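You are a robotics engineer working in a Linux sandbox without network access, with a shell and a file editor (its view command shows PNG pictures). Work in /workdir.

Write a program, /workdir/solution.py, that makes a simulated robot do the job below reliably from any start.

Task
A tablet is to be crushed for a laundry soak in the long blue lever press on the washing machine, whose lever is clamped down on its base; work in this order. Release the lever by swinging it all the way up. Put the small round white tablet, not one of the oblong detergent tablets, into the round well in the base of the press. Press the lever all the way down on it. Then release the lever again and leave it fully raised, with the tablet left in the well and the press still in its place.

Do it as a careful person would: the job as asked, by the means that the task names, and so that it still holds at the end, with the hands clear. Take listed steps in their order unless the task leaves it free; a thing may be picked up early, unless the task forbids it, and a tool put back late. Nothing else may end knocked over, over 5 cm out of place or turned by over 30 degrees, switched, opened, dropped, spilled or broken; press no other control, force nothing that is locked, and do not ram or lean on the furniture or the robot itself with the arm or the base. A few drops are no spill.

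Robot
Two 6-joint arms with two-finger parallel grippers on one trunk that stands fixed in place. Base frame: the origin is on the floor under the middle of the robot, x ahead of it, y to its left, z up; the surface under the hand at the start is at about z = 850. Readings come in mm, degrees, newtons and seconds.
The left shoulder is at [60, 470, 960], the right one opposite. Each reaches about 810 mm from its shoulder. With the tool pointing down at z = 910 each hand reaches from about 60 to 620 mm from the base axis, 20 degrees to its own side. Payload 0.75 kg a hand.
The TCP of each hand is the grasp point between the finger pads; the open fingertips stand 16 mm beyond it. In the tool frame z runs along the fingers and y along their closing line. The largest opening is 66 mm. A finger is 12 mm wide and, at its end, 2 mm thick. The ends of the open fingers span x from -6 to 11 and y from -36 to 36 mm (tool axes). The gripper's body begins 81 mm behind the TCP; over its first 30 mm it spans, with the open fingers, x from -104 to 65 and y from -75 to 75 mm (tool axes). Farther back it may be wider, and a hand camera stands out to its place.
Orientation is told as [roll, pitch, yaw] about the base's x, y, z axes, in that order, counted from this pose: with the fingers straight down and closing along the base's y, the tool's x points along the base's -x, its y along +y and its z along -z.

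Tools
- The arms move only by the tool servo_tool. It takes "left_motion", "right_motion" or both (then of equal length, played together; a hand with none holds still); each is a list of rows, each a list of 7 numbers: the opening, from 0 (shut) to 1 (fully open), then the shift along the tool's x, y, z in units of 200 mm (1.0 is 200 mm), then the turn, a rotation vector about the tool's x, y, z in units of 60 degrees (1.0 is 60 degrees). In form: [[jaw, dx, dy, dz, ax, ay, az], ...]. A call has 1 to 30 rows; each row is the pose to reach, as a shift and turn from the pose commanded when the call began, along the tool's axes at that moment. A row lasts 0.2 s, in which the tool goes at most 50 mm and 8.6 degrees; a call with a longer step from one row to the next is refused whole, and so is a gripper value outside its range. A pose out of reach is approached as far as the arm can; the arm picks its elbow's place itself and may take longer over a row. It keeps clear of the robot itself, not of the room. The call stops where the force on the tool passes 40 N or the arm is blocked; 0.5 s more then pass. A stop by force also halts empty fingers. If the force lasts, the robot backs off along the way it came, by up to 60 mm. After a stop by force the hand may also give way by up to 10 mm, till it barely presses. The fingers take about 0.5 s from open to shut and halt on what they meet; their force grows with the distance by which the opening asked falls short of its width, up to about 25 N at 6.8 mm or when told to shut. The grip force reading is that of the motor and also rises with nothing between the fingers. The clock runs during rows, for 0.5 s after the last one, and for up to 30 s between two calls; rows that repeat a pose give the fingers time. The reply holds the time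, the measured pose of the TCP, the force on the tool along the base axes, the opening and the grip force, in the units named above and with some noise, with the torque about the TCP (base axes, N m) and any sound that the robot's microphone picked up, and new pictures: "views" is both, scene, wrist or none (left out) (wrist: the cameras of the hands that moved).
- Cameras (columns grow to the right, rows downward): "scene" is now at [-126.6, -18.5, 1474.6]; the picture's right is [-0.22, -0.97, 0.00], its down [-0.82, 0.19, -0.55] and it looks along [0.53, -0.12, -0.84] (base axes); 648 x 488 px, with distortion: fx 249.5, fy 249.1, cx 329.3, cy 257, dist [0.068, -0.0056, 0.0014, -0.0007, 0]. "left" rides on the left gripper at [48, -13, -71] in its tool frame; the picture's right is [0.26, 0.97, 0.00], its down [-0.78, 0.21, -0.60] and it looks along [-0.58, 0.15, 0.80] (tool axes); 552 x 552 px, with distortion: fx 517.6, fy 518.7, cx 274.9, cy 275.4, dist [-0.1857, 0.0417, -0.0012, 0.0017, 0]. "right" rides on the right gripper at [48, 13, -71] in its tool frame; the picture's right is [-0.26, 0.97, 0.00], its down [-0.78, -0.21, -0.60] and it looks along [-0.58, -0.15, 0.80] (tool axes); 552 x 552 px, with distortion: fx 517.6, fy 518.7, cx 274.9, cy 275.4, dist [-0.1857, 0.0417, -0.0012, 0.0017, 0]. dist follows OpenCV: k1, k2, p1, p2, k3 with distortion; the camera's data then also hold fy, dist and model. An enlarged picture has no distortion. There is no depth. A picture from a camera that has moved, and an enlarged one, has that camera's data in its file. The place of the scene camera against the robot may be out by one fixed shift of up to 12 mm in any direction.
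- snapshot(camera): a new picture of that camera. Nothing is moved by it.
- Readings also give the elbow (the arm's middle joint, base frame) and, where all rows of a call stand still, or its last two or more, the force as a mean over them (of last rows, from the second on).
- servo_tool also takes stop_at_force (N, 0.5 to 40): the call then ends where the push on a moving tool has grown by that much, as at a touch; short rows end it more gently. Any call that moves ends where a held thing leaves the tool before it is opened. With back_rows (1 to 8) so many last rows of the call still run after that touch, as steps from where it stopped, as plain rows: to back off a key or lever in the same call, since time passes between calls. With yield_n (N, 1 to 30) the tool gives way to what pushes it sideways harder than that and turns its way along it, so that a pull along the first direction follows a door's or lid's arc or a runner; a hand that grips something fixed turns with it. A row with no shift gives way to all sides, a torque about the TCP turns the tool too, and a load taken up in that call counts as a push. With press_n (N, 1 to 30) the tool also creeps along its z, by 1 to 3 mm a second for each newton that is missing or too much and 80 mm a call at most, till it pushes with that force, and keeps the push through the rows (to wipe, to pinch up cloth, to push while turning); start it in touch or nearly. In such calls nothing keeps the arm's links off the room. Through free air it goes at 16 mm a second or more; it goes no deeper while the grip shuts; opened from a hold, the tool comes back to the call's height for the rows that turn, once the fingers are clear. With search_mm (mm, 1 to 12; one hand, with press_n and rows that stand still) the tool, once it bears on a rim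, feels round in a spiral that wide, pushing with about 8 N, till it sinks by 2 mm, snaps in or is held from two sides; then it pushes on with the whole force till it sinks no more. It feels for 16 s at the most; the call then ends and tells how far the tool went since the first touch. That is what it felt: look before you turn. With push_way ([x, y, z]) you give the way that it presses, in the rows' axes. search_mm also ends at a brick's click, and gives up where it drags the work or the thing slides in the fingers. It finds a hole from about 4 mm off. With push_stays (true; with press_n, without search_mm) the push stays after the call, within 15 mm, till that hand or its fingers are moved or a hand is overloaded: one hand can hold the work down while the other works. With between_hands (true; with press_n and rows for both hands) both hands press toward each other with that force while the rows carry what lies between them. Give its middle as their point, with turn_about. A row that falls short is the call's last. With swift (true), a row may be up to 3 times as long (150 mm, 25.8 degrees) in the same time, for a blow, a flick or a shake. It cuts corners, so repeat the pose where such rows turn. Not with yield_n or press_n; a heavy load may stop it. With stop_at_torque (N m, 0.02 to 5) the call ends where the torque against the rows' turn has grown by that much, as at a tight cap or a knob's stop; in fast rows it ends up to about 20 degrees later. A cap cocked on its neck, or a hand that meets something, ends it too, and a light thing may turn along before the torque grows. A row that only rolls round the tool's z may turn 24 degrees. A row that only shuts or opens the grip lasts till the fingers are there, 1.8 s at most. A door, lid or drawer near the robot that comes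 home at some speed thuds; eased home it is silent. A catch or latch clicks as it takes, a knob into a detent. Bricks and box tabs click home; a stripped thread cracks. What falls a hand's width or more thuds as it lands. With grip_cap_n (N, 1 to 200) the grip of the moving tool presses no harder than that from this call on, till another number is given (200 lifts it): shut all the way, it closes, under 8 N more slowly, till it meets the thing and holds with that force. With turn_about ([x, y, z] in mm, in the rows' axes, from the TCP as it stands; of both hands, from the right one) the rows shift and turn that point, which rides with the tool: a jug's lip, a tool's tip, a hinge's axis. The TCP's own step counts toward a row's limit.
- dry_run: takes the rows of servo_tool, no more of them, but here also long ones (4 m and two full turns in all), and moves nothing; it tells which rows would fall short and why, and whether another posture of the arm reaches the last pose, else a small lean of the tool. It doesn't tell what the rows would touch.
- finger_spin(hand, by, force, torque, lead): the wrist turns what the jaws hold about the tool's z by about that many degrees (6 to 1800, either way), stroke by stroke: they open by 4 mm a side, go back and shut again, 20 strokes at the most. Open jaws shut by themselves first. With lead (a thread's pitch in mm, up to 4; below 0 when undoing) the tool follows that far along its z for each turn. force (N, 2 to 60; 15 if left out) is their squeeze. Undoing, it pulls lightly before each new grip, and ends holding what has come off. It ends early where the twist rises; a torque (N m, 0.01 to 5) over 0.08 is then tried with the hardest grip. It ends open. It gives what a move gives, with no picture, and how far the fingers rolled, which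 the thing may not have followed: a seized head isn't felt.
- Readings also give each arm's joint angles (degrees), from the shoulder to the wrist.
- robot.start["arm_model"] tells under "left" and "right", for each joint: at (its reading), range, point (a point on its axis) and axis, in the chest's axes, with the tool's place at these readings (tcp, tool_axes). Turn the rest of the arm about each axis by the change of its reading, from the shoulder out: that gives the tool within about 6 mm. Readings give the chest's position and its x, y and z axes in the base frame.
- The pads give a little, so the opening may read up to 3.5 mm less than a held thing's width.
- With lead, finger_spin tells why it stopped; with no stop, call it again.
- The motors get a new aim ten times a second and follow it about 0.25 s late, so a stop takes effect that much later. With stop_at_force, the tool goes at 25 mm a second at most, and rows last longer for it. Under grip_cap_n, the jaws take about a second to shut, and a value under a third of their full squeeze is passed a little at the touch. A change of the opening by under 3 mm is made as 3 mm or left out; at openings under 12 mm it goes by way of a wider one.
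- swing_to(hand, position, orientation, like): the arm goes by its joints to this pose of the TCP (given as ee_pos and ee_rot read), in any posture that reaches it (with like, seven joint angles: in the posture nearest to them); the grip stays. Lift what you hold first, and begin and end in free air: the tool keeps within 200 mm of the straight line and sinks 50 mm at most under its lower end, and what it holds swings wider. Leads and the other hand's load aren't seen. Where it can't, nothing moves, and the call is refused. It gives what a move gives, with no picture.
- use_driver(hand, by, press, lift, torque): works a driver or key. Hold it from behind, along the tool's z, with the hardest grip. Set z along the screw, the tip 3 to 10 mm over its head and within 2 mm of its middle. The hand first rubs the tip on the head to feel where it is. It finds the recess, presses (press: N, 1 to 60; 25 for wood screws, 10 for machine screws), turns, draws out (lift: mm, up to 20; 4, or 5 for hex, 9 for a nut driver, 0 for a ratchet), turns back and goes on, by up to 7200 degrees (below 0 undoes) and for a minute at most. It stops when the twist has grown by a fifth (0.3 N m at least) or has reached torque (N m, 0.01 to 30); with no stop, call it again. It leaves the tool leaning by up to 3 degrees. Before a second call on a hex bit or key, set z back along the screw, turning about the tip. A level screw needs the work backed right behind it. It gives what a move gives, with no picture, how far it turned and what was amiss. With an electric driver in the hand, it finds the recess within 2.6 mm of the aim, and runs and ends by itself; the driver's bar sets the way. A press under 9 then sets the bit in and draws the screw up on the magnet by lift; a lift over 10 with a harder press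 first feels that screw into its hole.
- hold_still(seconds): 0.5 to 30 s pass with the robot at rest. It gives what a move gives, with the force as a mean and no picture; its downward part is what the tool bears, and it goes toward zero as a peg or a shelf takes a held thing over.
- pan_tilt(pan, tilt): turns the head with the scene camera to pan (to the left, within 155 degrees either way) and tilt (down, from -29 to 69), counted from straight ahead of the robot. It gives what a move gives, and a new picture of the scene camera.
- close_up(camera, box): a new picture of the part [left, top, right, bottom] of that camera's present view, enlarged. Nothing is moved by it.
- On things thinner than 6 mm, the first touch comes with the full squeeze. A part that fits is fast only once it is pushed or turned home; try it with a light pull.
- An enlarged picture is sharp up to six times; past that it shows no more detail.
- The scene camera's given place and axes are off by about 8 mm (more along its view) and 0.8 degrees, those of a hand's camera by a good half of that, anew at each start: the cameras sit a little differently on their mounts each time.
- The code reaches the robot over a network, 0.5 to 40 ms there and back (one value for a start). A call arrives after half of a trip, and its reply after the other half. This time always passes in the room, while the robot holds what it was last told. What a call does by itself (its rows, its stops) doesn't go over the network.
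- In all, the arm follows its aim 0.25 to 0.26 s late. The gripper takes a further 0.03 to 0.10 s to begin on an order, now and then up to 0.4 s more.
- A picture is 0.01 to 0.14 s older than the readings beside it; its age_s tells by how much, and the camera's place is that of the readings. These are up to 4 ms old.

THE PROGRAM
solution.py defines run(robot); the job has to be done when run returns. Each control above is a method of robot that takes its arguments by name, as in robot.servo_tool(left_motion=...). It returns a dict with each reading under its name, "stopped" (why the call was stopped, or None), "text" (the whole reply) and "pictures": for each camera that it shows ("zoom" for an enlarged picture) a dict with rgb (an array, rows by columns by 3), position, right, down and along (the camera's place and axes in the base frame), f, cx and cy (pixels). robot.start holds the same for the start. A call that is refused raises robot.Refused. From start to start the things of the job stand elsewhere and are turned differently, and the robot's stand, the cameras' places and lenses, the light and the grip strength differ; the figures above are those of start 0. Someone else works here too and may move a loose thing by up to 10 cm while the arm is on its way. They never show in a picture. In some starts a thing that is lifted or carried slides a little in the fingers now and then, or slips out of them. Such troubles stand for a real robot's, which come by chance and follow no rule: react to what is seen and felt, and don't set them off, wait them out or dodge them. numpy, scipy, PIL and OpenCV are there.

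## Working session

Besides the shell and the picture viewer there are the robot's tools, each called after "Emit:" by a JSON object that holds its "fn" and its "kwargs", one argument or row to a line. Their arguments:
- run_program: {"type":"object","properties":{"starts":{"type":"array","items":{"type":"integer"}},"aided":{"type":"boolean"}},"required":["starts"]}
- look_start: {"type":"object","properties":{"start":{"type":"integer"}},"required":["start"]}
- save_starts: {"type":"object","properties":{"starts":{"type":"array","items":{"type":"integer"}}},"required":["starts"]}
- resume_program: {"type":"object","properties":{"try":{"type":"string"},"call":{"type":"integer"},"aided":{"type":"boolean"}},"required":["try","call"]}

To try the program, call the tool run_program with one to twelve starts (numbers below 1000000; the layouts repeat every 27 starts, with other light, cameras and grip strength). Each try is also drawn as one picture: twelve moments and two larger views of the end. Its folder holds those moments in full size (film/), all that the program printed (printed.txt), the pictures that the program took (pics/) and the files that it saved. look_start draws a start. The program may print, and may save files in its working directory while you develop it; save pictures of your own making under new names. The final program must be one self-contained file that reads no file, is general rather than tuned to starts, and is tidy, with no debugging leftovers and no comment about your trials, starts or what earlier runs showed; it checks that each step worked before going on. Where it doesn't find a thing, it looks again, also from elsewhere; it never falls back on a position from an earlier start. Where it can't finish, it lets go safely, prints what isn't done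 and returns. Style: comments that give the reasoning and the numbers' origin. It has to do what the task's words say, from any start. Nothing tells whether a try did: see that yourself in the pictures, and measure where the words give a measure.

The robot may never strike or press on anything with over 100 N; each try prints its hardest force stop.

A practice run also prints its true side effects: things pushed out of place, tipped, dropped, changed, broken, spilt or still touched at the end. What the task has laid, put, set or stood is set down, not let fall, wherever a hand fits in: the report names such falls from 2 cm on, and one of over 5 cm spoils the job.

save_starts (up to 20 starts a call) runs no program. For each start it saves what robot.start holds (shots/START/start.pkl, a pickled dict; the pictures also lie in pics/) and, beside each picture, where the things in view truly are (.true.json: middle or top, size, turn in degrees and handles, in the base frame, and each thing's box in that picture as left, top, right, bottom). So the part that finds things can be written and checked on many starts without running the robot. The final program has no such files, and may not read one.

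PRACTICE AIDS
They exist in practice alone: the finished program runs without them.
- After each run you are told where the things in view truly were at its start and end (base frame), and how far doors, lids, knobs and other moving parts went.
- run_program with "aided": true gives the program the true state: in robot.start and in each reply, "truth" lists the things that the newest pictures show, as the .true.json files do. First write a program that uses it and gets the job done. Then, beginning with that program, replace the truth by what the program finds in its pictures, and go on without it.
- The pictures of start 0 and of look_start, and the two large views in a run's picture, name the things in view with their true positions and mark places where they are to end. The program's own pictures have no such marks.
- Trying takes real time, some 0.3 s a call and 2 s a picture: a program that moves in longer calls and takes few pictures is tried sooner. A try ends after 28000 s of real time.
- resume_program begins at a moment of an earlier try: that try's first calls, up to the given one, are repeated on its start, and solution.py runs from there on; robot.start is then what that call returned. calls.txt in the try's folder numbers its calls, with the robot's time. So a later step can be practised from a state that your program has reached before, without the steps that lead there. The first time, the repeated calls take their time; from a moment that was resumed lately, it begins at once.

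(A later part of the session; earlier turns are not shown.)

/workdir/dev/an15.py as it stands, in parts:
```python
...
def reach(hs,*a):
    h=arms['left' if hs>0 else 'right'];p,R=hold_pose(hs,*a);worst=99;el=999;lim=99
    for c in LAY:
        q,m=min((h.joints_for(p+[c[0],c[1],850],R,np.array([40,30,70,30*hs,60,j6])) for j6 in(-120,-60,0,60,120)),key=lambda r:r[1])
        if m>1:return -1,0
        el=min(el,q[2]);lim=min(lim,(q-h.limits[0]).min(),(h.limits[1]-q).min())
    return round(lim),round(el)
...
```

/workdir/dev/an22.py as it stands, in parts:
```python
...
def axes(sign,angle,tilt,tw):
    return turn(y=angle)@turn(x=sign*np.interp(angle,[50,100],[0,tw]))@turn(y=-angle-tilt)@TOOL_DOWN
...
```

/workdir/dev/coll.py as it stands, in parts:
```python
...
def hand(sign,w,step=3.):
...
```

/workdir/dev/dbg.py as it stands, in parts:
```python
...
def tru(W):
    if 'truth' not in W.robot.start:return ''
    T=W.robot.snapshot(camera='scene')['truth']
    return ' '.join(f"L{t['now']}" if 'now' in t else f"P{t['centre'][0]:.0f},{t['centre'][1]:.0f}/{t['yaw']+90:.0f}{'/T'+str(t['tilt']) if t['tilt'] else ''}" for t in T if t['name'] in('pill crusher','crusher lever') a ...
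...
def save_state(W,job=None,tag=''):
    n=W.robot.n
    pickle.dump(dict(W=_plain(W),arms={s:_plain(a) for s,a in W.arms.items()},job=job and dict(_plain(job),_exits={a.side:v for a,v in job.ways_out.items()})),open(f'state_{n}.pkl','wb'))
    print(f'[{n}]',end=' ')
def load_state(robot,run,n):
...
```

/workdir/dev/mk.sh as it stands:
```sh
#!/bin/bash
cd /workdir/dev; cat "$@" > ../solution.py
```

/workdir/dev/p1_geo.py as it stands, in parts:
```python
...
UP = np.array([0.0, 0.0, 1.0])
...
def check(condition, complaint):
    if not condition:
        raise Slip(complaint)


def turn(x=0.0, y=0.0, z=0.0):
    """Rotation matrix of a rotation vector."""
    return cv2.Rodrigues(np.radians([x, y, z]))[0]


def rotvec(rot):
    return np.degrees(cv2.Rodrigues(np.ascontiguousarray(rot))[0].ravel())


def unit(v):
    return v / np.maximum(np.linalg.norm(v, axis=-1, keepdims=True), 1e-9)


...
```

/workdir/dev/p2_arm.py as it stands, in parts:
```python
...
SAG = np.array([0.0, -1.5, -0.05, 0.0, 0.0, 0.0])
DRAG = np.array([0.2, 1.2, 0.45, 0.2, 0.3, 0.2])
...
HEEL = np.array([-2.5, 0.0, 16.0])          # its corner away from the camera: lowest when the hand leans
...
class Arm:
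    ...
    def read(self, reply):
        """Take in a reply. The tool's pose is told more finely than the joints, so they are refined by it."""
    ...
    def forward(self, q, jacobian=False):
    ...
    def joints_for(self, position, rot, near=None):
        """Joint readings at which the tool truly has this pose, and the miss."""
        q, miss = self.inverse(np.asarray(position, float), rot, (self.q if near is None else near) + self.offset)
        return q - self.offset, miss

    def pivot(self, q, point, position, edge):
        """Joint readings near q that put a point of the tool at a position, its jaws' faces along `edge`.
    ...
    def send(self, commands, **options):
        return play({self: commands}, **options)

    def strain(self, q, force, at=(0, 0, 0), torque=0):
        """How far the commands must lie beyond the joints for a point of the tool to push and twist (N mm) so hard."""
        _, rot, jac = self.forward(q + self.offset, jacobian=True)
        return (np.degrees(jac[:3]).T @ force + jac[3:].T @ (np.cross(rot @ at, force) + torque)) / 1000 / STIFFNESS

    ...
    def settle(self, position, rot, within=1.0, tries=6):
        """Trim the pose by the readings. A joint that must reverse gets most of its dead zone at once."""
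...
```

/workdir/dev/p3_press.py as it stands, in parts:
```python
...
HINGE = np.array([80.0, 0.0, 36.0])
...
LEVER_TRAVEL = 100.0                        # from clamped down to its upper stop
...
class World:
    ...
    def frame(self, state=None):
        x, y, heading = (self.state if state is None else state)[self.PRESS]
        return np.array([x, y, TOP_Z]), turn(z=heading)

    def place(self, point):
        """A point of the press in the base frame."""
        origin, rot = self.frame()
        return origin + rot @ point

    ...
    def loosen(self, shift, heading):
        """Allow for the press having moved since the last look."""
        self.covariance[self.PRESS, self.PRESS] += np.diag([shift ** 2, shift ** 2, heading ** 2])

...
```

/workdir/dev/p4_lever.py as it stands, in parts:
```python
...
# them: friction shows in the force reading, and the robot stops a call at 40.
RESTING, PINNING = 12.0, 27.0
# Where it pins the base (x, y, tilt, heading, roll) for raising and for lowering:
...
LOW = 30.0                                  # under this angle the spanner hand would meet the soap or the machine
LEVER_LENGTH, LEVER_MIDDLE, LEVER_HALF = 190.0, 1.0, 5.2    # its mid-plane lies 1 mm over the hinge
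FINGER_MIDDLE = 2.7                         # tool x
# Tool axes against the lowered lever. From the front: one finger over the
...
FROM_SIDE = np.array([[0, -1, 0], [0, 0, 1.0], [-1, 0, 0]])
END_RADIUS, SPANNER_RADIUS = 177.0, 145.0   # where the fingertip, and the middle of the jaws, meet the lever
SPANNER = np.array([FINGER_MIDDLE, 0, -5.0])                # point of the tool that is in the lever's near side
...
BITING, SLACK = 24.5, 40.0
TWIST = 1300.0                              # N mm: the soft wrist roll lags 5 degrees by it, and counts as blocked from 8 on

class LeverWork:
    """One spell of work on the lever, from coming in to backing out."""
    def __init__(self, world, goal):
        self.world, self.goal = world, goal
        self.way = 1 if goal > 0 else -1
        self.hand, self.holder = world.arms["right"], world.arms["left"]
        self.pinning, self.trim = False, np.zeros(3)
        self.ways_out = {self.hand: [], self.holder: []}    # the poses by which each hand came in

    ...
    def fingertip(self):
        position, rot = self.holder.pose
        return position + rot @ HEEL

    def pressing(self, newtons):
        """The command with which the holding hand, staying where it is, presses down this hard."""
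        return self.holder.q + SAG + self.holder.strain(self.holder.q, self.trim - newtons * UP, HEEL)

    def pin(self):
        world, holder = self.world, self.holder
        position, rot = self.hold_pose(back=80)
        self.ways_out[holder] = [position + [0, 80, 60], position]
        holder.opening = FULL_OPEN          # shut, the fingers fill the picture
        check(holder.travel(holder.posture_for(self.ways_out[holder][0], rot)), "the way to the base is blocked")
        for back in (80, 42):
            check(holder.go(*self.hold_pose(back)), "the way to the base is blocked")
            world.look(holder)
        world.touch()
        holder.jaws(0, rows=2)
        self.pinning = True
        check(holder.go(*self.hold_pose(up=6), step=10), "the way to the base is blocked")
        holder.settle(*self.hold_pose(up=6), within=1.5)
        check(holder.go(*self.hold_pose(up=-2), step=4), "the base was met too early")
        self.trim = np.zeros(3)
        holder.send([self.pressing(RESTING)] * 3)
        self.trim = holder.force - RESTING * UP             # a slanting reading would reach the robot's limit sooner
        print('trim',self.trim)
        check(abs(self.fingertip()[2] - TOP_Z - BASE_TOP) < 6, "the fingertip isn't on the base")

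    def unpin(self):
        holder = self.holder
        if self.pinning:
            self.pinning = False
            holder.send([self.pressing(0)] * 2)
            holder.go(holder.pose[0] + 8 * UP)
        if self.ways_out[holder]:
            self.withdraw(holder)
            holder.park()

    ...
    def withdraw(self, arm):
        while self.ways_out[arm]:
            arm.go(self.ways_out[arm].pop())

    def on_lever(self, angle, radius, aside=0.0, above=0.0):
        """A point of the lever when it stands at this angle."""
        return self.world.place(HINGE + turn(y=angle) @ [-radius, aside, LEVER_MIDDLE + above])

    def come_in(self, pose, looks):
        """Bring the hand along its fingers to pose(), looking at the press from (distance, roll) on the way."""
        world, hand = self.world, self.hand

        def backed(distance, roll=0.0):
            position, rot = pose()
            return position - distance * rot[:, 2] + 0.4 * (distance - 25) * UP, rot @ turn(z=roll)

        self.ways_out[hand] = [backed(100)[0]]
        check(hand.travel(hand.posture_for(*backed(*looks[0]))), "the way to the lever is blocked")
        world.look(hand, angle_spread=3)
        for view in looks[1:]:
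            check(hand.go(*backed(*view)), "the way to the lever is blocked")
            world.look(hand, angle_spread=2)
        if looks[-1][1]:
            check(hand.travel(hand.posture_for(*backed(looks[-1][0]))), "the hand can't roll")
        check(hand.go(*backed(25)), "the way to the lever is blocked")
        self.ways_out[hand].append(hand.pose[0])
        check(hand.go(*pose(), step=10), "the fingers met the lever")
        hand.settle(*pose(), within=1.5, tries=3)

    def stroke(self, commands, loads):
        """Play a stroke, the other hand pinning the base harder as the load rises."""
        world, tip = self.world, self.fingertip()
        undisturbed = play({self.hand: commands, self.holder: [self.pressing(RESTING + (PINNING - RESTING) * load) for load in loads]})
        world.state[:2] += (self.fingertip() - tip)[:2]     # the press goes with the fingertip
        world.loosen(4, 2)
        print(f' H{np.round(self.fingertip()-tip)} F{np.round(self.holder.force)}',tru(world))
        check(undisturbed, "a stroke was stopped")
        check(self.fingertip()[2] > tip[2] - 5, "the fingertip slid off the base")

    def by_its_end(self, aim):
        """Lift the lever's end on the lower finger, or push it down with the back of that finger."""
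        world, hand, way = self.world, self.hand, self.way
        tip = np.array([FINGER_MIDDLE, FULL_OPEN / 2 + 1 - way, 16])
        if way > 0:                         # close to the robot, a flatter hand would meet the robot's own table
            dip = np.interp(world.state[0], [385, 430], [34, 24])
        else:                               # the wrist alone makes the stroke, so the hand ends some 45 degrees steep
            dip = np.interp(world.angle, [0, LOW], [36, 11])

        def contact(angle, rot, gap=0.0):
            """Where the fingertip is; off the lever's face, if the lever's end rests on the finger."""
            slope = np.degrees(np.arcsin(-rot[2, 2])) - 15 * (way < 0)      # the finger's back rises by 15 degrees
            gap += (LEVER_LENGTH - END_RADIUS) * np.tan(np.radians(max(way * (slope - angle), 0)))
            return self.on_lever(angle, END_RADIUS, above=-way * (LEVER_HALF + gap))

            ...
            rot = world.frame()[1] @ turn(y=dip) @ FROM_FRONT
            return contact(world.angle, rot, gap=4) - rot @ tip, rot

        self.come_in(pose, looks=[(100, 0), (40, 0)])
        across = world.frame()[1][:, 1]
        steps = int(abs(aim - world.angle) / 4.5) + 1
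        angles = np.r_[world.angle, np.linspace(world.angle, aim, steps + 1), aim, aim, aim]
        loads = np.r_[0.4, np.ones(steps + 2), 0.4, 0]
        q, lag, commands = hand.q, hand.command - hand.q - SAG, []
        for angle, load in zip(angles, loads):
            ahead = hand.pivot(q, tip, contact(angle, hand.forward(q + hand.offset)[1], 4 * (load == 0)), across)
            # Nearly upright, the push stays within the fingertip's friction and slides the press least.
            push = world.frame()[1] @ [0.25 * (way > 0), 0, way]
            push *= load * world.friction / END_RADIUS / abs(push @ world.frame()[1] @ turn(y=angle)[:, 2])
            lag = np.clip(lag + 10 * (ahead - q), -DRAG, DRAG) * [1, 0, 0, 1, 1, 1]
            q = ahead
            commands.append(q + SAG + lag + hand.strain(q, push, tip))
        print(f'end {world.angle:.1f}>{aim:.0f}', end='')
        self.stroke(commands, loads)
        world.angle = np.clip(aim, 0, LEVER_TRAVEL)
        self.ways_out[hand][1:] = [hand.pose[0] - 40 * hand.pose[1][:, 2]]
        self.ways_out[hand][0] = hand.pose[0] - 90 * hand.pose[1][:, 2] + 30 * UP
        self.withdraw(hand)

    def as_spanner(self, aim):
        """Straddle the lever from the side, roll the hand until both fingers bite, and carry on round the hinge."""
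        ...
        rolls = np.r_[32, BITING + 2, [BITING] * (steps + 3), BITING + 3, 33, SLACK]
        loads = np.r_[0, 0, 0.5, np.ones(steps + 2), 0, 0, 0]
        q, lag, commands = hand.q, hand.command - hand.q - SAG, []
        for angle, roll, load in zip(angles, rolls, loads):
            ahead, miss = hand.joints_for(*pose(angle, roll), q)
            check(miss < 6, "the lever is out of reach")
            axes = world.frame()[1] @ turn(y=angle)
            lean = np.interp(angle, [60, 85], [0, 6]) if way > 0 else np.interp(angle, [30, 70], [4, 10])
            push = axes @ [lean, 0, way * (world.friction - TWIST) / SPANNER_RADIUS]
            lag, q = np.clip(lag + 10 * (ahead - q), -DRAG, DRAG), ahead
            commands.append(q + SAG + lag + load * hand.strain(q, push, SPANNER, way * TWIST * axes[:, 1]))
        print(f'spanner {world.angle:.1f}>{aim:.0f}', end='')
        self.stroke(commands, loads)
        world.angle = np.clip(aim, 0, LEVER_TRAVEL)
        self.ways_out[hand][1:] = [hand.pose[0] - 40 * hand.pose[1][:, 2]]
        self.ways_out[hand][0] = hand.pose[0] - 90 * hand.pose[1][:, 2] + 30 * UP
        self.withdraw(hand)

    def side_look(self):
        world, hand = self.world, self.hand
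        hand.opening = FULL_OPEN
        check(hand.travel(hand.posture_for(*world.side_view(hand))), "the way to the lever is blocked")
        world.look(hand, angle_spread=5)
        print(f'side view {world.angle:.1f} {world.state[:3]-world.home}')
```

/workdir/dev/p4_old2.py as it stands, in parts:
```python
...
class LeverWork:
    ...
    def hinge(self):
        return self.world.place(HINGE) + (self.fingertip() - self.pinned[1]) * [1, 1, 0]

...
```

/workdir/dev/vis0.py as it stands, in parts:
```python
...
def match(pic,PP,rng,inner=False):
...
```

```bash
cd /workdir/dev; cat > e30.py <<'EOF'
_play=play
def run(robot):
    global play
    W,job=load_state(robot,'039_start8',32);hand,holder=job.hand,job.holder
    job.trim=np.array([10.3,-8,1.9])
    def split(moves,**o):
        if len(moves)<2:return _play(moves,**o)
        tip=job.fingertip();M={k:np.array(v) for k,v in moves.items()}
        for t in (0,1,2,3,3.4,3.8,4.2,4.6,5,5.5,6,6.5,7):
            i=int(t);ok=_play({k:[v[i]+(t-i)*(v[i+1]-v[i])]*2 for k,v in M.items()})
            p,R=hand.pose;x,y,z=p+R@SPANNER-W.place(HINGE)
            print(t,'lag',hand.command-hand.q-SAG,'F',np.round(hand.force),'T',np.round(hand.torque*10),f'a{np.degrees(np.arctan2(z-1,-x)):.1f} r{np.hypot(x,z):.0f} y{y:.0f} q6 {hand.q[5]:.1f}','| H',np.round(job.fingertip()-tip),np.round(holder.force),tru(W))
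            if not ok:break
        return False
    play=split
    try:job.as_spanner(102)
    except Slip:pass
EOF
./mk.sh p1_geo.py p2_arm.py p3_press.py p4_lever.py dbg.py e30.py;  cd ..; python3 mont.py /tmp/m.png 2 450 runs/044_start8/fit_0*.png runs/044_start8/film/11*.png
```

```text
(no output)
```

Emit:
{"fn": "resume_program", "kwargs": {
  "try": "039_start8",
  "call": 32,
  "aided": true
}}

```text
start 8: the program ran to its end; ended at 74 s after 23 calls; force stops 0; side effects: crusher lever is still touched; picture: runs/045_start8/film.png
truly, at the start (base frame, mm): crusher lever middle [487.0, 3.0, 885.0], turned to 0.0 degrees (shut -100.0, open 0.0); tablet middle [480.0, -117.0, 879.0], turned 90.0 degrees; pill crusher top [520.0, 3.0, 863.0], turned -90.0 degrees; gall soap bar middle [480.0, -117.0, 863.0], turned 90.0 degrees; button middle [500.0, 103.0, 852.0], turned 90.0 degrees; pill crusher middle [490.0, 3.0, 872.0], turned -90.0 degrees; washing machine program dial middle [349.0, -115.0, 776.0], turned to -0.0 degrees (shut 0.0, open 315.0); washing machine soap drawer middle [440.0, 66.0, 770.0], slid to 0.0 (shut 0.0, open 200.0); tumble dryer start button middle [337.0, 255.0, 760.0], slid to -0.0 (shut 0.0, open 2.0); washing machine power button middle [357.0, -270.0, 760.0], slid to -0.0 (shut 0.0, open 2.0)
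truly, at the end (base frame, mm): crusher lever middle [503.0, 4.0, 934.0], turned to -34.1 degrees (shut -100.0, open 0.0); tablet middle [480.0, -117.0, 879.0], turned 90.0 degrees; pill crusher middle [492.0, 0.0, 875.0], turned -87.0 degrees; washing machine soap drawer middle [440.0, 66.0, 770.0], slid to 0.0 (shut 0.0, open 200.0); gall soap bar middle [480.0, -117.0, 863.0], turned 90.0 degrees; washing machine program dial middle [349.0, -115.0, 776.0], turned to -0.0 degrees (shut 0.0, open 315.0); dosing cup middle [650.0, 143.0, 880.0], turned 90.0 degrees; laundry liquid bottle middle [750.0, 23.0, 959.0], turned -90.0 degrees; bottle cap middle [750.0, 23.0, 1063.0], turned -90.0 degrees; cleaning cloth middle [518.0, 352.0, 853.0], its own corners [[629.0, 238.0, 854.0], [634.0, 455.0, 853.0], [414.0, 462.0, 854.0], [409.0, 244.0, 853.0]], 100% lying open; sponge middle [550.0, -330.0, 866.0]; tablet tub middle [770.0, -197.0, 872.0], turned 90.0 degrees; detergent tablet middle [791.0, -227.0, 861.0], turned 90.0 degrees; washer tap middle [883.0, -50.0, 1020.0], turned to 90.0 degrees (shut 0.0, open 90.0)
truly, parts that move: crusher lever turns from -100 (shut) to 0 (open) degrees: 0 at the start, -34.1 to 0 on the way, -34.1 at the end; washing machine program dial turns from 0 (shut) to 315 (open) degrees: -0 at the start, -0 to -0 on the way, -0 at the end; washing machine soap drawer slides from 0 (shut) to 200 (open) mm: 0 at the start, 0 to 0 on the way, 0 at the end; tumble dryer start button slides from 0 (shut) to 2 (open) mm: -0 at the start, -0 to -0 on the way, -0 at the end; washing machine power button slides from 0 (shut) to 2 (open) mm: -0 at the start, -0 to -0 on the way, -0 at the end; washer tap turns from 0 (shut) to 90 (open)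 degrees: 90 at the start, 90 to 90 on the way, 90 at the end
spanner 29.9>1020 lag [-0.3 -1.2  0.2  0.1  0.   0.3] F [18. 12. -6.] T [3. 1. 3.] a28.8 r144 y-15 q6 -121.2 | H [7. 2. 0.] [-6.  4.  8.] L-29.3 P490,4/0
1 lag [-0.2 -0.6 -0.4  0.5  0.1  2.1] F [-2.  0. -7.] T [ 4. -6.  2.] a29.4 r145 y-15 q6 -117.4 | H [7. 2. 0.] [-3.  3.  7.] L-29.3 P490,4/0
2 lag [-0.8 -1.1 -0.9  1.8  0.3  5.9] F [ -6.   1. -13.] T [  3. -16.   4.] a29.7 r145 y-15 q6 -116.8 | H [9. 2. 0.] [-7.  2. 14.] L-29.3 P490,3/0/T1
3 lag [-1.2 -1.9 -1.2  2.6  0.4  7.2] F [ -7.   1. -18.] T [  4. -19.   5.] a30.8 r145 y-15 q6 -115.6 | H [9. 2. 1.] [ 7. -8. 22.] L-29.4 P491,0/2/T4
3.4 lag [-1.4 -0.9 -1.2  3.   0.9  6.7] F [-20.  -6. -14.] T [  2. -20.  -0.] a32.6 r144 y-15 q6 -113.3 | H [9. 2. 1.] [ 7. -7. 23.] L-31.2 P492,0/2/T4
3.8 lag [-1.4 -0.1 -1.4  3.3  1.   6.9] F [-23.  -8. -11.] T [  1. -22.   1.] a33.9 r144 y-15 q6 -111.6 | H [9. 2. 1.] [ 7. -6. 23.] L-32.6 P492,0/2/T4
4.2 lag [-1.4  0.2 -1.5  3.2  0.9  7.3] F [-24.  -9.  -8.] T [  0. -22.   0.] a35.4 r144 y-15 q6 -110.1 | H [9. 2. 1.] [ 6. -6. 22.] L-34.0 P492,0/3/T4
stopped in row 1 (right hand): the arm was blocked; the commanded pose is now the measured one
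4.6 lag [0. 0. 0. 0. 0. 0.] F [-5. -5. -0.] T [ 1. -1. -0.] a35.5 r144 y-16 q6 -110.3 | H [9. 3. 1.] [-5.  3.  0.] L-34.1 P492,0/3/T3
 H[9. 3. 1.] F[-5.  3.  0.] L-34.1 P492,0/3/T3
```

View /tmp/m.png

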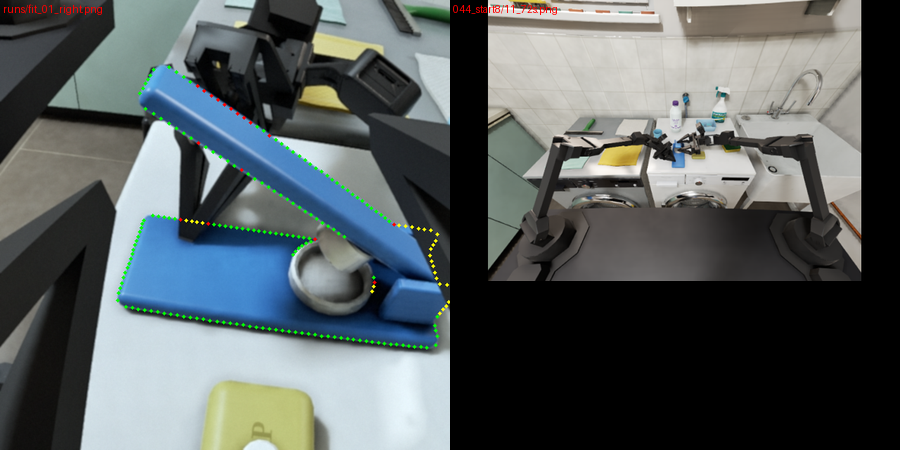

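```bash
cd /workdir/dev; python3 - <<'EOF'
s=open('p4_lever.py').read()
s=s.replace('''        return self.holder.q + SAG + self.holder.strain(self.holder.q, self.trim - newtons * UP, HEEL)
''','''        return self.holder.q + SAG + self.trim + self.holder.strain(self.holder.q, -newtons * UP, HEEL)
''')
s=s.replace('''        self.trim = np.zeros(3)
        holder.send([self.pressing(RESTING)] * 3)
        self.trim = holder.force - RESTING * UP             # a slanting reading would reach the robot's limit sooner
        print('trim',self.trim)
''','''        self.set_trim()
''')
s=s.replace("self.pinning, self.trim = False, np.zeros(3)","self.pinning, self.trim = False, np.zeros(6)")
s=s.replace('''    def pin(self):''','''    def set_trim(self):
        """Friction in shoulder and elbow slants the force reading, which would reach the robot's limit sooner."""
        holder = self.holder
        holder.send([self.pressing(RESTING)] * 3)
        print('rest',holder.force,end='')
        self.trim = self.trim + holder.strain(holder.q, holder.force - RESTING * UP, WRIST) * [0, 1, 1, 0, 0, 0]

    def pin(self):''')
s=s.replace("FINGER_MIDDLE = 2.7 ","WRIST = np.array([0, 0, -200.0])            # where the wrist's axes meet, in tool axes\nFINGER_MIDDLE = 2.7 ")
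s=s.replace('''            push = axes @ [lean, 0, way''','''            push = axes @ [lean, np.interp(angle, [30, 90], [-4, -2]), way''')
open('p4_lever.py','w').write(s)
EOF
cat > e29.py <<'EOF'
def run(robot):
    W,j=load_state(robot,'039_start8',32);W.friction=3700
    j.trim=np.zeros(6);tip=j.fingertip();j.set_trim();print(j.trim)
    for n in (12,27,31,12):j.holder.send([j.pressing(n)]*3);print(n,j.holder.force,j.fingertip()-tip)
    try:j.as_spanner(102)
    except Slip as e:print(e);return
    j.side_look();j.unpin();save_state(W,j)
    j=LeverWork(W,0);j.pin();save_state(W,j)
    try:j.as_spanner(33)
    except Slip as e:print(e);return
    j.side_look();save_state(W,j);j.by_its_end(-3);j.side_look()
EOF
./mk.sh p1_geo.py p2_arm.py p3_press.py p4_lever.py dbg.py e29.py
```

```text
(no output)
```

Emit:
{"fn": "resume_program", "kwargs": {
  "try": "039_start8",
  "call": 32,
  "aided": true
}}

```text
start 8: the program ran to its end; ended at 76 s after 13 calls; force stops 0; side effects: crusher lever is still touched; picture: runs/046_start8/film.png
truly, at the start (base frame, mm): crusher lever middle [487.0, 3.0, 885.0], turned to 0.0 degrees (shut -100.0, open 0.0); tablet middle [480.0, -117.0, 879.0], turned 90.0 degrees; pill crusher top [520.0, 3.0, 863.0], turned -90.0 degrees; gall soap bar middle [480.0, -117.0, 863.0], turned 90.0 degrees; button middle [500.0, 103.0, 852.0], turned 90.0 degrees; pill crusher middle [490.0, 3.0, 872.0], turned -90.0 degrees; washing machine program dial middle [349.0, -115.0, 776.0], turned to -0.0 degrees (shut 0.0, open 315.0); washing machine soap drawer middle [440.0, 66.0, 770.0], slid to 0.0 (shut 0.0, open 200.0); tumble dryer start button middle [337.0, 255.0, 760.0], slid to -0.0 (shut 0.0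, open 2.0); washing machine power button middle [357.0, -270.0, 760.0], slid to -0.0 (shut 0.0, open 2.0)
truly, at the end (base frame, mm): crusher lever middle [554.0, -9.0, 962.0], turned to -67.3 degrees (shut -100.0, open 0.0); tablet middle [480.0, -117.0, 879.0], turned 90.0 degrees; pill crusher top [537.0, -8.0, 863.0], turned -92.0 degrees; pill crusher middle [507.0, -7.0, 872.0], turned -92.0 degrees; washing machine soap drawer middle [440.0, 66.0, 770.0], slid to 0.0 (shut 0.0, open 200.0); gall soap bar middle [480.0, -117.0, 863.0], turned 90.0 degrees; washing machine program dial middle [349.0, -115.0, 776.0], turned to -0.0 degrees (shut 0.0, open 315.0); bottle cap middle [750.0, 23.0, 1063.0], turned -90.0 degrees; laundry liquid bottle middle [750.0, 23.0, 959.0], turned -90.0 degrees; dosing cup middle [650.0, 143.0, 880.0], turned 90.0 degrees; tablet tub middle [770.0, -197.0, 872.0], turned 90.0 degrees; cleaning cloth middle [518.0, 352.0, 853.0], its own corners [[629.0, 238.0, 854.0], [634.0, 455.0, 853.0], [414.0, 462.0, 854.0], [409.0, 244.0, 853.0]], 100% lying open; sponge middle [550.0, -330.0, 866.0]; washer tap middle [883.0, -50.0, 1020.0], turned to 90.0 degrees (shut 0.0, open 90.0); detergent tablet middle [791.0, -227.0, 861.0], turned 90.0 degrees; spray bottle trigger middle [857.0, -261.0, 1075.0], turned to -0.0 degrees (shut 0.0, open 20.0)
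truly, parts that move: crusher lever turns from -100 (shut) to 0 (open) degrees: 0 at the start, -67.3 to 0 on the way, -67.3 at the end; washing machine program dial turns from 0 (shut) to 315 (open) degrees: -0 at the start, -0 to -0 on the way, -0 at the end; washing machine soap drawer slides from 0 (shut) to 200 (open) mm: 0 at the start, 0 to 0 on the way, 0 at the end; tumble dryer start button slides from 0 (shut) to 2 (open) mm: -0 at the start, -0 to -0 on the way, -0 at the end; washing machine power button slides from 0 (shut) to 2 (open) mm: -0 at the start, -0 to -0 on the way, -0 at the end; washer tap turns from 0 (shut) to 90 (open) degrees: 90 at the start, 90 to 90 on the way, 90 at the end; spray bottle trigger turns from 0 (shut) to 20 (open) degrees: -0 at the start, -0 to -0 on the way, -0 at the end
rest [10.3 -8.  13.9][ 0.  -0.1 -0.5  0.   0.   0. ]
12 [ 4.7 -2.2 12.3] [-0.1  0.2  0.1]
27 [-3.8  2.1 26.9] [-0.1  0.3 -0.1]
31 [ 0.8 -1.1 31.7] [ 0.1  0.3 -0.2]
12 [ 2.6 -0.9 12.5] [-0.   0.2  0. ]
spanner 29.7>102stopped in row 14 (right hand): the arm was blocked (hand on something outside); the commanded pose is now the measured one
 H[3. 3. 0.] F[-2.  2.  0.] L-67.3 P507,-7/-2
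a stroke was stopped
```

```bash
cd /workdir/dev; python3 - <<'EOF'
s=open('p4_lever.py').read()
s=s.replace('''    def pressing(self, newtons):
        """The command with which the holding hand, staying where it is, presses down this hard."""
        return self.holder.q + SAG + self.trim + self.holder.strain(self.holder.q, -newtons * UP, HEEL)
''','''    def pressing(self, newtons, against=np.zeros(3)):
        """The command with which the holding hand stays put, presses down this hard, and meets a push on the press."""
        level = against * [1, 1, 0]
        back = -unit(level) * np.clip(np.linalg.norm(level) - TABLE_SHARE, 0, 0.4 * newtons)
        return self.holder.q + SAG + self.trim + self.holder.strain(self.holder.q, back - newtons * UP, HEEL)
''')
s=s.replace("RESTING, PINNING = 12.0, 27.0","RESTING, PINNING = 12.0, 31.0\nTABLE_SHARE = 4.0")
s=s.replace("def stroke(self, commands, loads):","def stroke(self, commands, loads, pushes):")
s=s.replace("self.holder: [self.pressing(RESTING + (PINNING - RESTING) * load) for load in loads]})","self.holder: [self.pressing(RESTING + (PINNING - RESTING) * min(2 * load, 1), push) for load, push in zip(loads, pushes)]})")
s=s.replace("q, lag, commands = hand.q, hand.command - hand.q - SAG, []","q, lag, commands, pushes = hand.q, hand.command - hand.q - SAG, [], []")
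s=s.replace("            commands.append(q + SAG + lag + hand.strain(q, push, tip))\n","            commands.append(q + SAG + lag + hand.strain(q, push, tip))\n            pushes.append(push)\n")
s=s.replace("SPANNER, way * TWIST * axes[:, 1]))\n","SPANNER, way * TWIST * axes[:, 1]))\n            pushes.append(load * push)\n")
s=s.replace("self.stroke(commands, loads)","self.stroke(commands, loads, pushes)")
s=s.replace("np.interp(angle, [30, 90], [-4, -2])","np.interp(angle, [30, 70], [-2.5, 0])").replace("TWIST = 1300.0","TWIST = 1500.0")
open('p4_lever.py','w').write(s)
s=open('e29.py').read()
s=s.replace("    for n in (12,27,31,12):j.holder.send([j.pressing(n)]*3);print(n,j.holder.force,j.fingertip()-tip)\n","")
s=s.replace("except Slip as e:print(e);return","except Slip as e:print(e,j.hand.q);return")
open('e29.py','w').write(s)
EOF
./mk.sh p1_geo.py p2_arm.py p3_press.py p4_lever.py dbg.py e29.py
```

```text
(no output)
```

Emit:
{"fn": "resume_program", "kwargs": {
  "try": "039_start8",
  "call": 32,
  "aided": true
}}

```text
start 8: the program ran to its end; ended at 72 s after 11 calls; force stops 0; side effects: crusher lever is still touched; picture: runs/047_start8/film.png
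truly, at the start (base frame, mm): crusher lever middle [487.0, 3.0, 885.0], turned to 0.0 degrees (shut -100.0, open 0.0); tablet middle [480.0, -117.0, 879.0], turned 90.0 degrees; pill crusher top [520.0, 3.0, 863.0], turned -90.0 degrees; gall soap bar middle [480.0, -117.0, 863.0], turned 90.0 degrees; button middle [500.0, 103.0, 852.0], turned 90.0 degrees; pill crusher middle [490.0, 3.0, 872.0], turned -90.0 degrees; washing machine program dial middle [349.0, -115.0, 776.0], turned to -0.0 degrees (shut 0.0, open 315.0); washing machine soap drawer middle [440.0, 66.0, 770.0], slid to 0.0 (shut 0.0, open 200.0); tumble dryer start button middle [337.0, 255.0, 760.0], slid to -0.0 (shut 0.0, open 2.0); washing machine power button middle [357.0, -270.0, 760.0], slid to -0.0 (shut 0.0, open 2.0)
truly, at the end (base frame, mm): crusher lever middle [501.0, 4.0, 932.0], turned to -34.2 degrees (shut -100.0, open 0.0); tablet middle [480.0, -117.0, 879.0], turned 90.0 degrees; pill crusher middle [490.0, 4.0, 872.0], turned -90.0 degrees; washing machine soap drawer middle [440.0, 66.0, 770.0], slid to 0.0 (shut 0.0, open 200.0); gall soap bar middle [480.0, -117.0, 863.0], turned 90.0 degrees; washing machine program dial middle [349.0, -115.0, 776.0], turned to -0.0 degrees (shut 0.0, open 315.0); dosing cup middle [650.0, 143.0, 880.0], turned 90.0 degrees; laundry liquid bottle middle [750.0, 23.0, 959.0], turned -90.0 degrees; bottle cap middle [750.0, 23.0, 1063.0], turned -90.0 degrees; cleaning cloth middle [518.0, 352.0, 853.0], its own corners [[629.0, 238.0, 854.0], [634.0, 455.0, 853.0], [414.0, 462.0, 854.0], [409.0, 244.0, 853.0]], 100% lying open; sponge middle [550.0, -330.0, 866.0]; tablet tub middle [770.0, -197.0, 872.0], turned 90.0 degrees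; detergent tablet middle [791.0, -227.0, 861.0], turned 90.0 degrees; washer tap middle [883.0, -50.0, 1020.0], turned to 90.0 degrees (shut 0.0, open 90.0)
truly, parts that move: crusher lever turns from -100 (shut) to 0 (open) degrees: 0 at the start, -34.2 to 0 on the way, -34.2 at the end; washing machine program dial turns from 0 (shut) to 315 (open) degrees: -0 at the start, -0 to -0 on the way, -0 at the end; washing machine soap drawer slides from 0 (shut) to 200 (open) mm: 0 at the start, 0 to 0 on the way, 0 at the end; tumble dryer start button slides from 0 (shut) to 2 (open) mm: -0 at the start, -0 to -0 on the way, -0 at the end; washing machine power button slides from 0 (shut) to 2 (open) mm: -0 at the start, -0 to -0 on the way, -0 at the end; washer tap turns from 0 (shut) to 90 (open) degrees: 90 at the start, 90 to 90 on the way, 90 at the end
rest [10.3 -8.  13.9][ 0.  -0.1 -0.5  0.   0.   0. ]
spanner 29.9>102stopped in row 6 (right hand): the arm was blocked; the commanded pose is now the measured one
 H[-1.  1.  0.] F[-6.  3.  0.] L-34.2 P490,4/0
a stroke was stopped [  33.6   39.    82.6   95.1   61.5 -115.6]
```

```bash
cd /workdir/dev; python3 - <<'EOF'
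s=open('p4_lever.py').read()
old=s[s.index("    def pressing(self"):s.index("    def set_trim")]
new='''    def pressing(self, newtons, against=np.zeros(3)):
        """The command with which the holding hand stays put, presses down this hard, and meets a push on the press."""
        level = against * [1, 1, 0]
        back = -unit(level) * np.clip(np.linalg.norm(level) - TABLE_SHARE, 0, 0.4 * newtons)
        return self.pinned + SAG + self.trim + self.holder.strain(self.pinned, back - newtons * UP, HEEL)

'''
s=s.replace(old,new)
s=s.replace('''        holder = self.holder
        holder.send([self.pressing(RESTING)] * 3)
        print(''','''        holder = self.holder
        self.pinned = holder.q
        holder.send([self.pressing(RESTING)] * 3)
        print(''')
s=s.replace("            self.pinning = False\n            holder.send(","            self.pinning, self.pinned = False, holder.q\n            holder.send(")
old=s[s.index("    def stroke(self"):s.index("    def by_its_end")]
new='''    def stroke(self, path, pushes, at, twists=None, moving=1):
        """Pass through joint readings, a point of the tool pushing so; the other hand pins the base to match."""
        world, hand, tip = self.world, self.hand, self.fingertip()
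        q, commands, holds = hand.q, [], []
        for ahead, push, twist in zip(path, pushes, twists or [0] * len(path)):
            self.lag, q = np.clip(self.lag + 10 * (ahead - q), -DRAG, DRAG) * moving, ahead
            commands.append(q + SAG + self.lag + hand.strain(q, push, at, twist))
            holds.append(self.pressing(min(RESTING + 4 * np.linalg.norm(push), PINNING), push))
        undisturbed = play({hand: commands, self.holder: holds})
        world.state[:2] += (self.fingertip() - tip)[:2]     # the press goes with the fingertip
        check(self.fingertip()[2] > tip[2] - 5, "the fingertip slid off the base")
        return undisturbed

    def leave(self, angle):
        """Draw the fingers away from the lever, which is now at about this angle."""
        position, rot = self.hand.pose
        self.ways_out[self.hand] = [position - 90 * rot[:, 2] + 30 * UP, position - 35 * rot[:, 2]]
        self.withdraw(self.hand)
        self.world.angle = np.clip(angle, 0, LEVER_TRAVEL)
        self.world.loosen(5, 2)

'''
s=s.replace(old,new)
old=s[s.index("        q, lag, commands, pushes = hand.q, hand.command - hand.q - SAG, [], []\n        for angle, load in zip(angles, loads):"):s.index("    def side_look")]
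new='''        path, pushes = [hand.q], []
        for angle, load in zip(angles, loads):
            rot = hand.forward(path[-1] + hand.offset)[1]
            path.append(hand.pivot(path[-1], tip, contact(angle, rot, gap=4 * (load == 0)), across))
            # Nearly upright, the push stays within the fingertip's friction and slides the press least.
            push = np.array([0.25 * (way > 0), 0, way])
            pushes.append(world.frame()[1] @ push * load * world.friction / END_RADIUS / abs(push @ turn(y=angle)[:, 2]))
        undisturbed = self.stroke(path[1:], pushes, tip, moving=np.array([1, 0, 0, 1, 1, 1]))
        print(f'end {world.angle:.1f}>{aim:.0f} F{np.round(self.holder.force)}',tru(world))
        self.leave(aim)
        check(undisturbed, "a stroke was stopped")

    def as_spanner(self, aim):
        """Straddle the lever from the side, roll the hand until both fingers bite, and carry on round the hinge."""
        world, hand, way = self.world, self.hand, self.way

        def pose(angle=None, roll=SLACK):
            angle = world.angle if angle is None else angle
            # Low down the hand leans over, clear of the soap; high up toward the robot, for reach.
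            skew = np.interp(angle, [LOW, LEVER_TRAVEL], [-12, 12])
            rot = world.frame()[1] @ turn(y=angle) @ turn(x=skew) @ turn(y=-way * roll) @ FROM_SIDE
            return self.on_lever(angle, SPANNER_RADIUS, aside=-15) - rot @ SPANNER, rot

        def move(angles, rolls, loads):
            """One call. Returns by how many degrees the hand's place round the hinge, and its roll, stay behind."""
            path, pushes, twists = [hand.q], [], []
            for angle, roll, load in zip(*np.broadcast_arrays(angles, rolls, loads)):
                q, miss = hand.joints_for(*pose(angle, roll), path[-1])
                check(miss < 6, "the lever is out of reach")
                axes = world.frame()[1] @ turn(y=angle)
                lean = np.interp(angle, [60, 85], [0, 6]) if way > 0 else np.interp(angle, [30, 70], [4, 10])
                path.append(q)
                pushes.append(load * axes @ [lean, 0, way * (world.friction - TWIST) / SPANNER_RADIUS])
                twists.append(load * way * TWIST * axes[:, 1])
            self.blocked = not self.stroke(path[1:], pushes, SPANNER, twists)
            (goal, goal_rot), (position, rot) = pose(angle, roll), hand.pose
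            behind = (goal + goal_rot @ SPANNER - position - rot @ SPANNER) @ axes[:, 2] / SPANNER_RADIUS
            off=(position+rot@SPANNER-goal-goal_rot@SPANNER)@axes
            print(f'  a{angle:.0f} r{roll:.1f} f{world.friction:.0f} b{way*np.degrees(behind):.1f} {way * rotvec(goal_rot @ rot.T) @ rot[:, 2]:.1f} L6 {(hand.command-hand.q)[5]:.1f} off{np.round(off[:2])} F{np.linalg.norm(hand.force):.0f} H{np.round(self.holder.force)} {np.round(self.fingertip()-self.holder.forward(self.pinned+self.holder.offset)[0]-self.holder.pose[1]@HEEL)}',tru(world))
            return way * np.degrees(behind), way * rotvec(goal_rot @ rot.T) @ rot[:, 2]

        # From underneath, the camera would see only the lever, against the ceiling: it looks from on top first.
        self.come_in(pose, looks=[(100, 160 - world.angle + way * SLACK)])
        angle = world.angle
        behind, unrolled = move(angle, [SLACK - 6, BITING + 3, BITING + 1, BITING + 1], [0, 0, 0.3, 0.6])
        angle, roll = angle - way * behind, BITING + 1 + unrolled - behind
        biting, lever = roll, angle
        for _ in range(16):
            # The roll is soft and mustn't lag much, so each call is short and starts from where the last one got to.
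            left = way * (aim - lever)
            step = np.clip(left - 2 * (aim == LEVER_TRAVEL), 2.5, 10)
            ahead = np.linspace(angle, angle + way * step, 2 + int(step / 3))
            behind, unrolled = move(ahead, roll, 1)
            angle, roll = ahead[-1] - way * behind, roll + unrolled - behind
            lever = angle - way * (roll - biting)
            if aim == LEVER_TRAVEL and (lever > aim + 5 or lever > aim - 5 and unrolled > 1.7):
                break                       # the lever has met its stop
            if aim != LEVER_TRAVEL and way * (aim - lever) < 2:
                break
            if not self.blocked:
                world.friction += 260 * unrolled + 220 * behind
        move(angle, [roll + 2, roll + 8, SLACK, SLACK], 0)
        self.leave(lever)

'''
s=s.replace(old,new)
s=s.replace("        hand.settle(*pose(), within=1.5, tries=3)\n","        hand.settle(*pose(), within=1.5, tries=3)\n        self.pinned, self.lag = self.holder.q, np.clip(hand.command - hand.q - SAG, -DRAG, DRAG)\n")
s=s.replace("TWIST = 1500.0","TWIST = 1400.0")
open('p4_lever.py','w').write(s)
s=open('e29.py').read()
s=s.replace("as_spanner(102)","as_spanner(100)").replace("W.friction=3700","W.friction=3600")
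open('e29.py','w').write(s)
EOF
./mk.sh p1_geo.py p2_arm.py p3_press.py p4_lever.py dbg.py e29.py
```

```text
(no output)
```

Emit:
{"fn": "resume_program", "kwargs": {
  "try": "039_start8",
  "call": 32,
  "aided": true
}}

```text
start 8: the program ran to its end; ended at 90 s after 35 calls; force stops 6, the hardest at 40 N; side effects: pill crusher was pushed out of place; picture: runs/048_start8/film.png
truly, at the start (base frame, mm): crusher lever middle [487.0, 3.0, 885.0], turned to 0.0 degrees (shut -100.0, open 0.0); tablet middle [480.0, -117.0, 879.0], turned 90.0 degrees; pill crusher top [520.0, 3.0, 863.0], turned -90.0 degrees; gall soap bar middle [480.0, -117.0, 863.0], turned 90.0 degrees; button middle [500.0, 103.0, 852.0], turned 90.0 degrees; pill crusher middle [490.0, 3.0, 872.0], turned -90.0 degrees; washing machine program dial middle [349.0, -115.0, 776.0], turned to -0.0 degrees (shut 0.0, open 315.0); washing machine soap drawer middle [440.0, 66.0, 770.0], slid to 0.0 (shut 0.0, open 200.0); tumble dryer start button middle [337.0, 255.0, 760.0], slid to -0.0 (shut 0.0, open 2.0); washing machine power button middle [357.0, -270.0, 760.0], slid to -0.0 (shut 0.0, open 2.0)
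truly, at the end (base frame, mm): crusher lever middle [650.0, 11.0, 969.0], turned to -93.2 degrees (shut -100.0, open 0.0); tablet middle [480.0, -117.0, 879.0], turned 90.0 degrees; pill crusher top [596.0, 10.0, 863.0], turned -88.0 degrees; washing machine soap drawer middle [440.0, 66.0, 770.0], slid to 0.0 (shut 0.0, open 200.0); laundry liquid bottle middle [750.0, 23.0, 959.0], turned -90.0 degrees; pill crusher middle [566.0, 9.0, 872.0], turned -88.0 degrees; bottle cap middle [750.0, 23.0, 1063.0], turned -90.0 degrees; gall soap bar middle [480.0, -117.0, 863.0], turned 90.0 degrees; washing machine program dial middle [349.0, -115.0, 776.0], turned to -0.0 degrees (shut 0.0, open 315.0); dosing cup middle [650.0, 143.0, 880.0], turned 90.0 degrees; washer tap middle [883.0, -50.0, 1020.0], turned to 90.0 degrees (shut 0.0, open 90.0); tablet tub middle [770.0, -197.0, 872.0], turned 90.0 degrees; detergent tablet middle [791.0, -227.0, 861.0], turned 90.0 degrees; cleaning cloth middle [518.0, 352.0, 853.0], its own corners [[629.0, 238.0, 854.0], [634.0, 455.0, 853.0], [414.0, 462.0, 854.0], [409.0, 244.0, 853.0]], 100% lying open; sponge middle [550.0, -330.0, 866.0]; spray bottle trigger middle [857.0, -261.0, 1075.0], turned to -0.0 degrees (shut 0.0, open 20.0)
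truly, parts that move: crusher lever turns from -100 (shut) to 0 (open) degrees: 0 at the start, -93.2 to 0 on the way, -93.2 at the end; washing machine program dial turns from 0 (shut) to 315 (open) degrees: -0 at the start, -0 to -0 on the way, -0 at the end; washing machine soap drawer slides from 0 (shut) to 200 (open) mm: 0 at the start, 0 to 0 on the way, 0 at the end; tumble dryer start button slides from 0 (shut) to 2 (open) mm: -0 at the start, -0 to -0 on the way, -0 at the end; washing machine power button slides from 0 (shut) to 2 (open) mm: -0 at the start, -0 to -0 on the way, -0 at the end; washer tap turns from 0 (shut) to 90 (open) degrees: 90 at the start, 90 to 90 on the way, 90 at the end; spray bottle trigger turns from 0 (shut) to 20 (open) degrees: -0 at the start, -0 to -0 on the way, -0 at the end
-0.5  0.   0.   0. ]
  a30 r25.5 f3600 b0.3 2.4 L6 5.5 off[ 1. -2.] F15 H[-9.  5. 33.] [-0.  1. -0.] L-29.5 P490,4/0
  a40 r27.6 f3600 b0.6 -0.8 L6 5.0 off[ 1. -1.] F34 H[ 2.  0. 31.] [-0.  1. -0.] L-39.0 P490,4/0
stopped in row 5 (left hand): the force on the tool passed its limit at 40 N (the readings are from after the stop); the commanded pose is now the measured one
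  a49 r26.2 f3522 b0.4 -0.1 L6 0.0 off[ 1. -2.] F5 H[-5.  3. -1.] [-0.  1.  0.] L-48.9 P490,4/0
  a58 r25.6 f3522 b-2.1 0.4 L6 6.4 off[7. 0.] F36 H[ 6.  2. 34.] [-5. -1. -0.] L-57.8 P495,4/1
stopped in row 5 (right hand): the arm was blocked; the commanded pose is now the measured one
  a71 r28.1 f3141 b4.5 6.6 L6 0.0 off[8. 0.] F16 H[-6.  3. -0.] [-5. -2.  0.] L-63.0 P496,4/1
  a76 r30.2 f3141 b-0.0 1.4 L6 8.0 off[11. -3.] F34 H[ 5.  1. 36.] [-6. -2. -0.] L-68.0 P506,5/1
stopped in row 1 (right hand): the arm was blocked; the commanded pose is now the measured one
  a86 r31.6 f3506 b9.0 10.2 L6 0.0 off[12. -2.] F2 H[-4.  3.  0.] [-6. -2.  0.] L-68.3 P506,5/1
stopped in row 5 (left hand): the force on the tool passed its limit at 40 N (the readings are from after the stop); the commanded pose is now the measured one
  a87 r32.8 f3506 b3.5 8.5 L6 0.0 off[16. -3.] F25 H[-3.  1.  1.] [-10.  -4.   0.] L-70.4 P513,3/1
stopped in row 5 (left hand): the force on the tool passed its limit at 40 N (the readings are from after the stop); the commanded pose is now the measured one
  a94 r37.8 f3506 b3.8 7.3 L6 0.0 off[21. -6.] F27 H[-8.  4. -2.] [-12.  -3.  -2.] L-72.7 P519,3/1
  a100 r41.3 f3506 b1.2 0.4 L6 6.7 off[16. -3.] F37 H[ 4.  1. 31.] [-8. -2. -4.] L-80.1 P527,6/3
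stopped in row 5 (right hand): the force on the tool passed its limit at 40 N (the readings are from after the stop); the commanded pose is now the measured one
  a109 r40.5 f3879 b-0.6 1.3 L6 0.0 off[ 9. -2.] F27 H[-3.  2. -0.] [-8. -1. -6.] L-89.5 P533,6/3
stopped in row 4 (right hand): the force on the tool passed its limit at 40 N (the readings are from after the stop); the commanded pose is now the measured one
  a113 r42.4 f3879 b-0.3 1.4 L6 0.0 off[13. -3.] F28 H[-6.  5.  2.] [-8. -0. -8.] L-91.6 P535,6/4
stopped in row 3 (left hand): the force on the tool passed its limit at 40 N (the readings are from after the stop); the commanded pose is now the measured one
  a116 r44.2 f3879 b-5.4 0.2 L6 0.0 off[31. -7.] F38 H[-0.  2.  3.] [ -9.   1. -12.] L-93.2 P566,9/2
the lever is out of reach [ 27.   62.6  34.8  84.6  51.1 -21.3]
```

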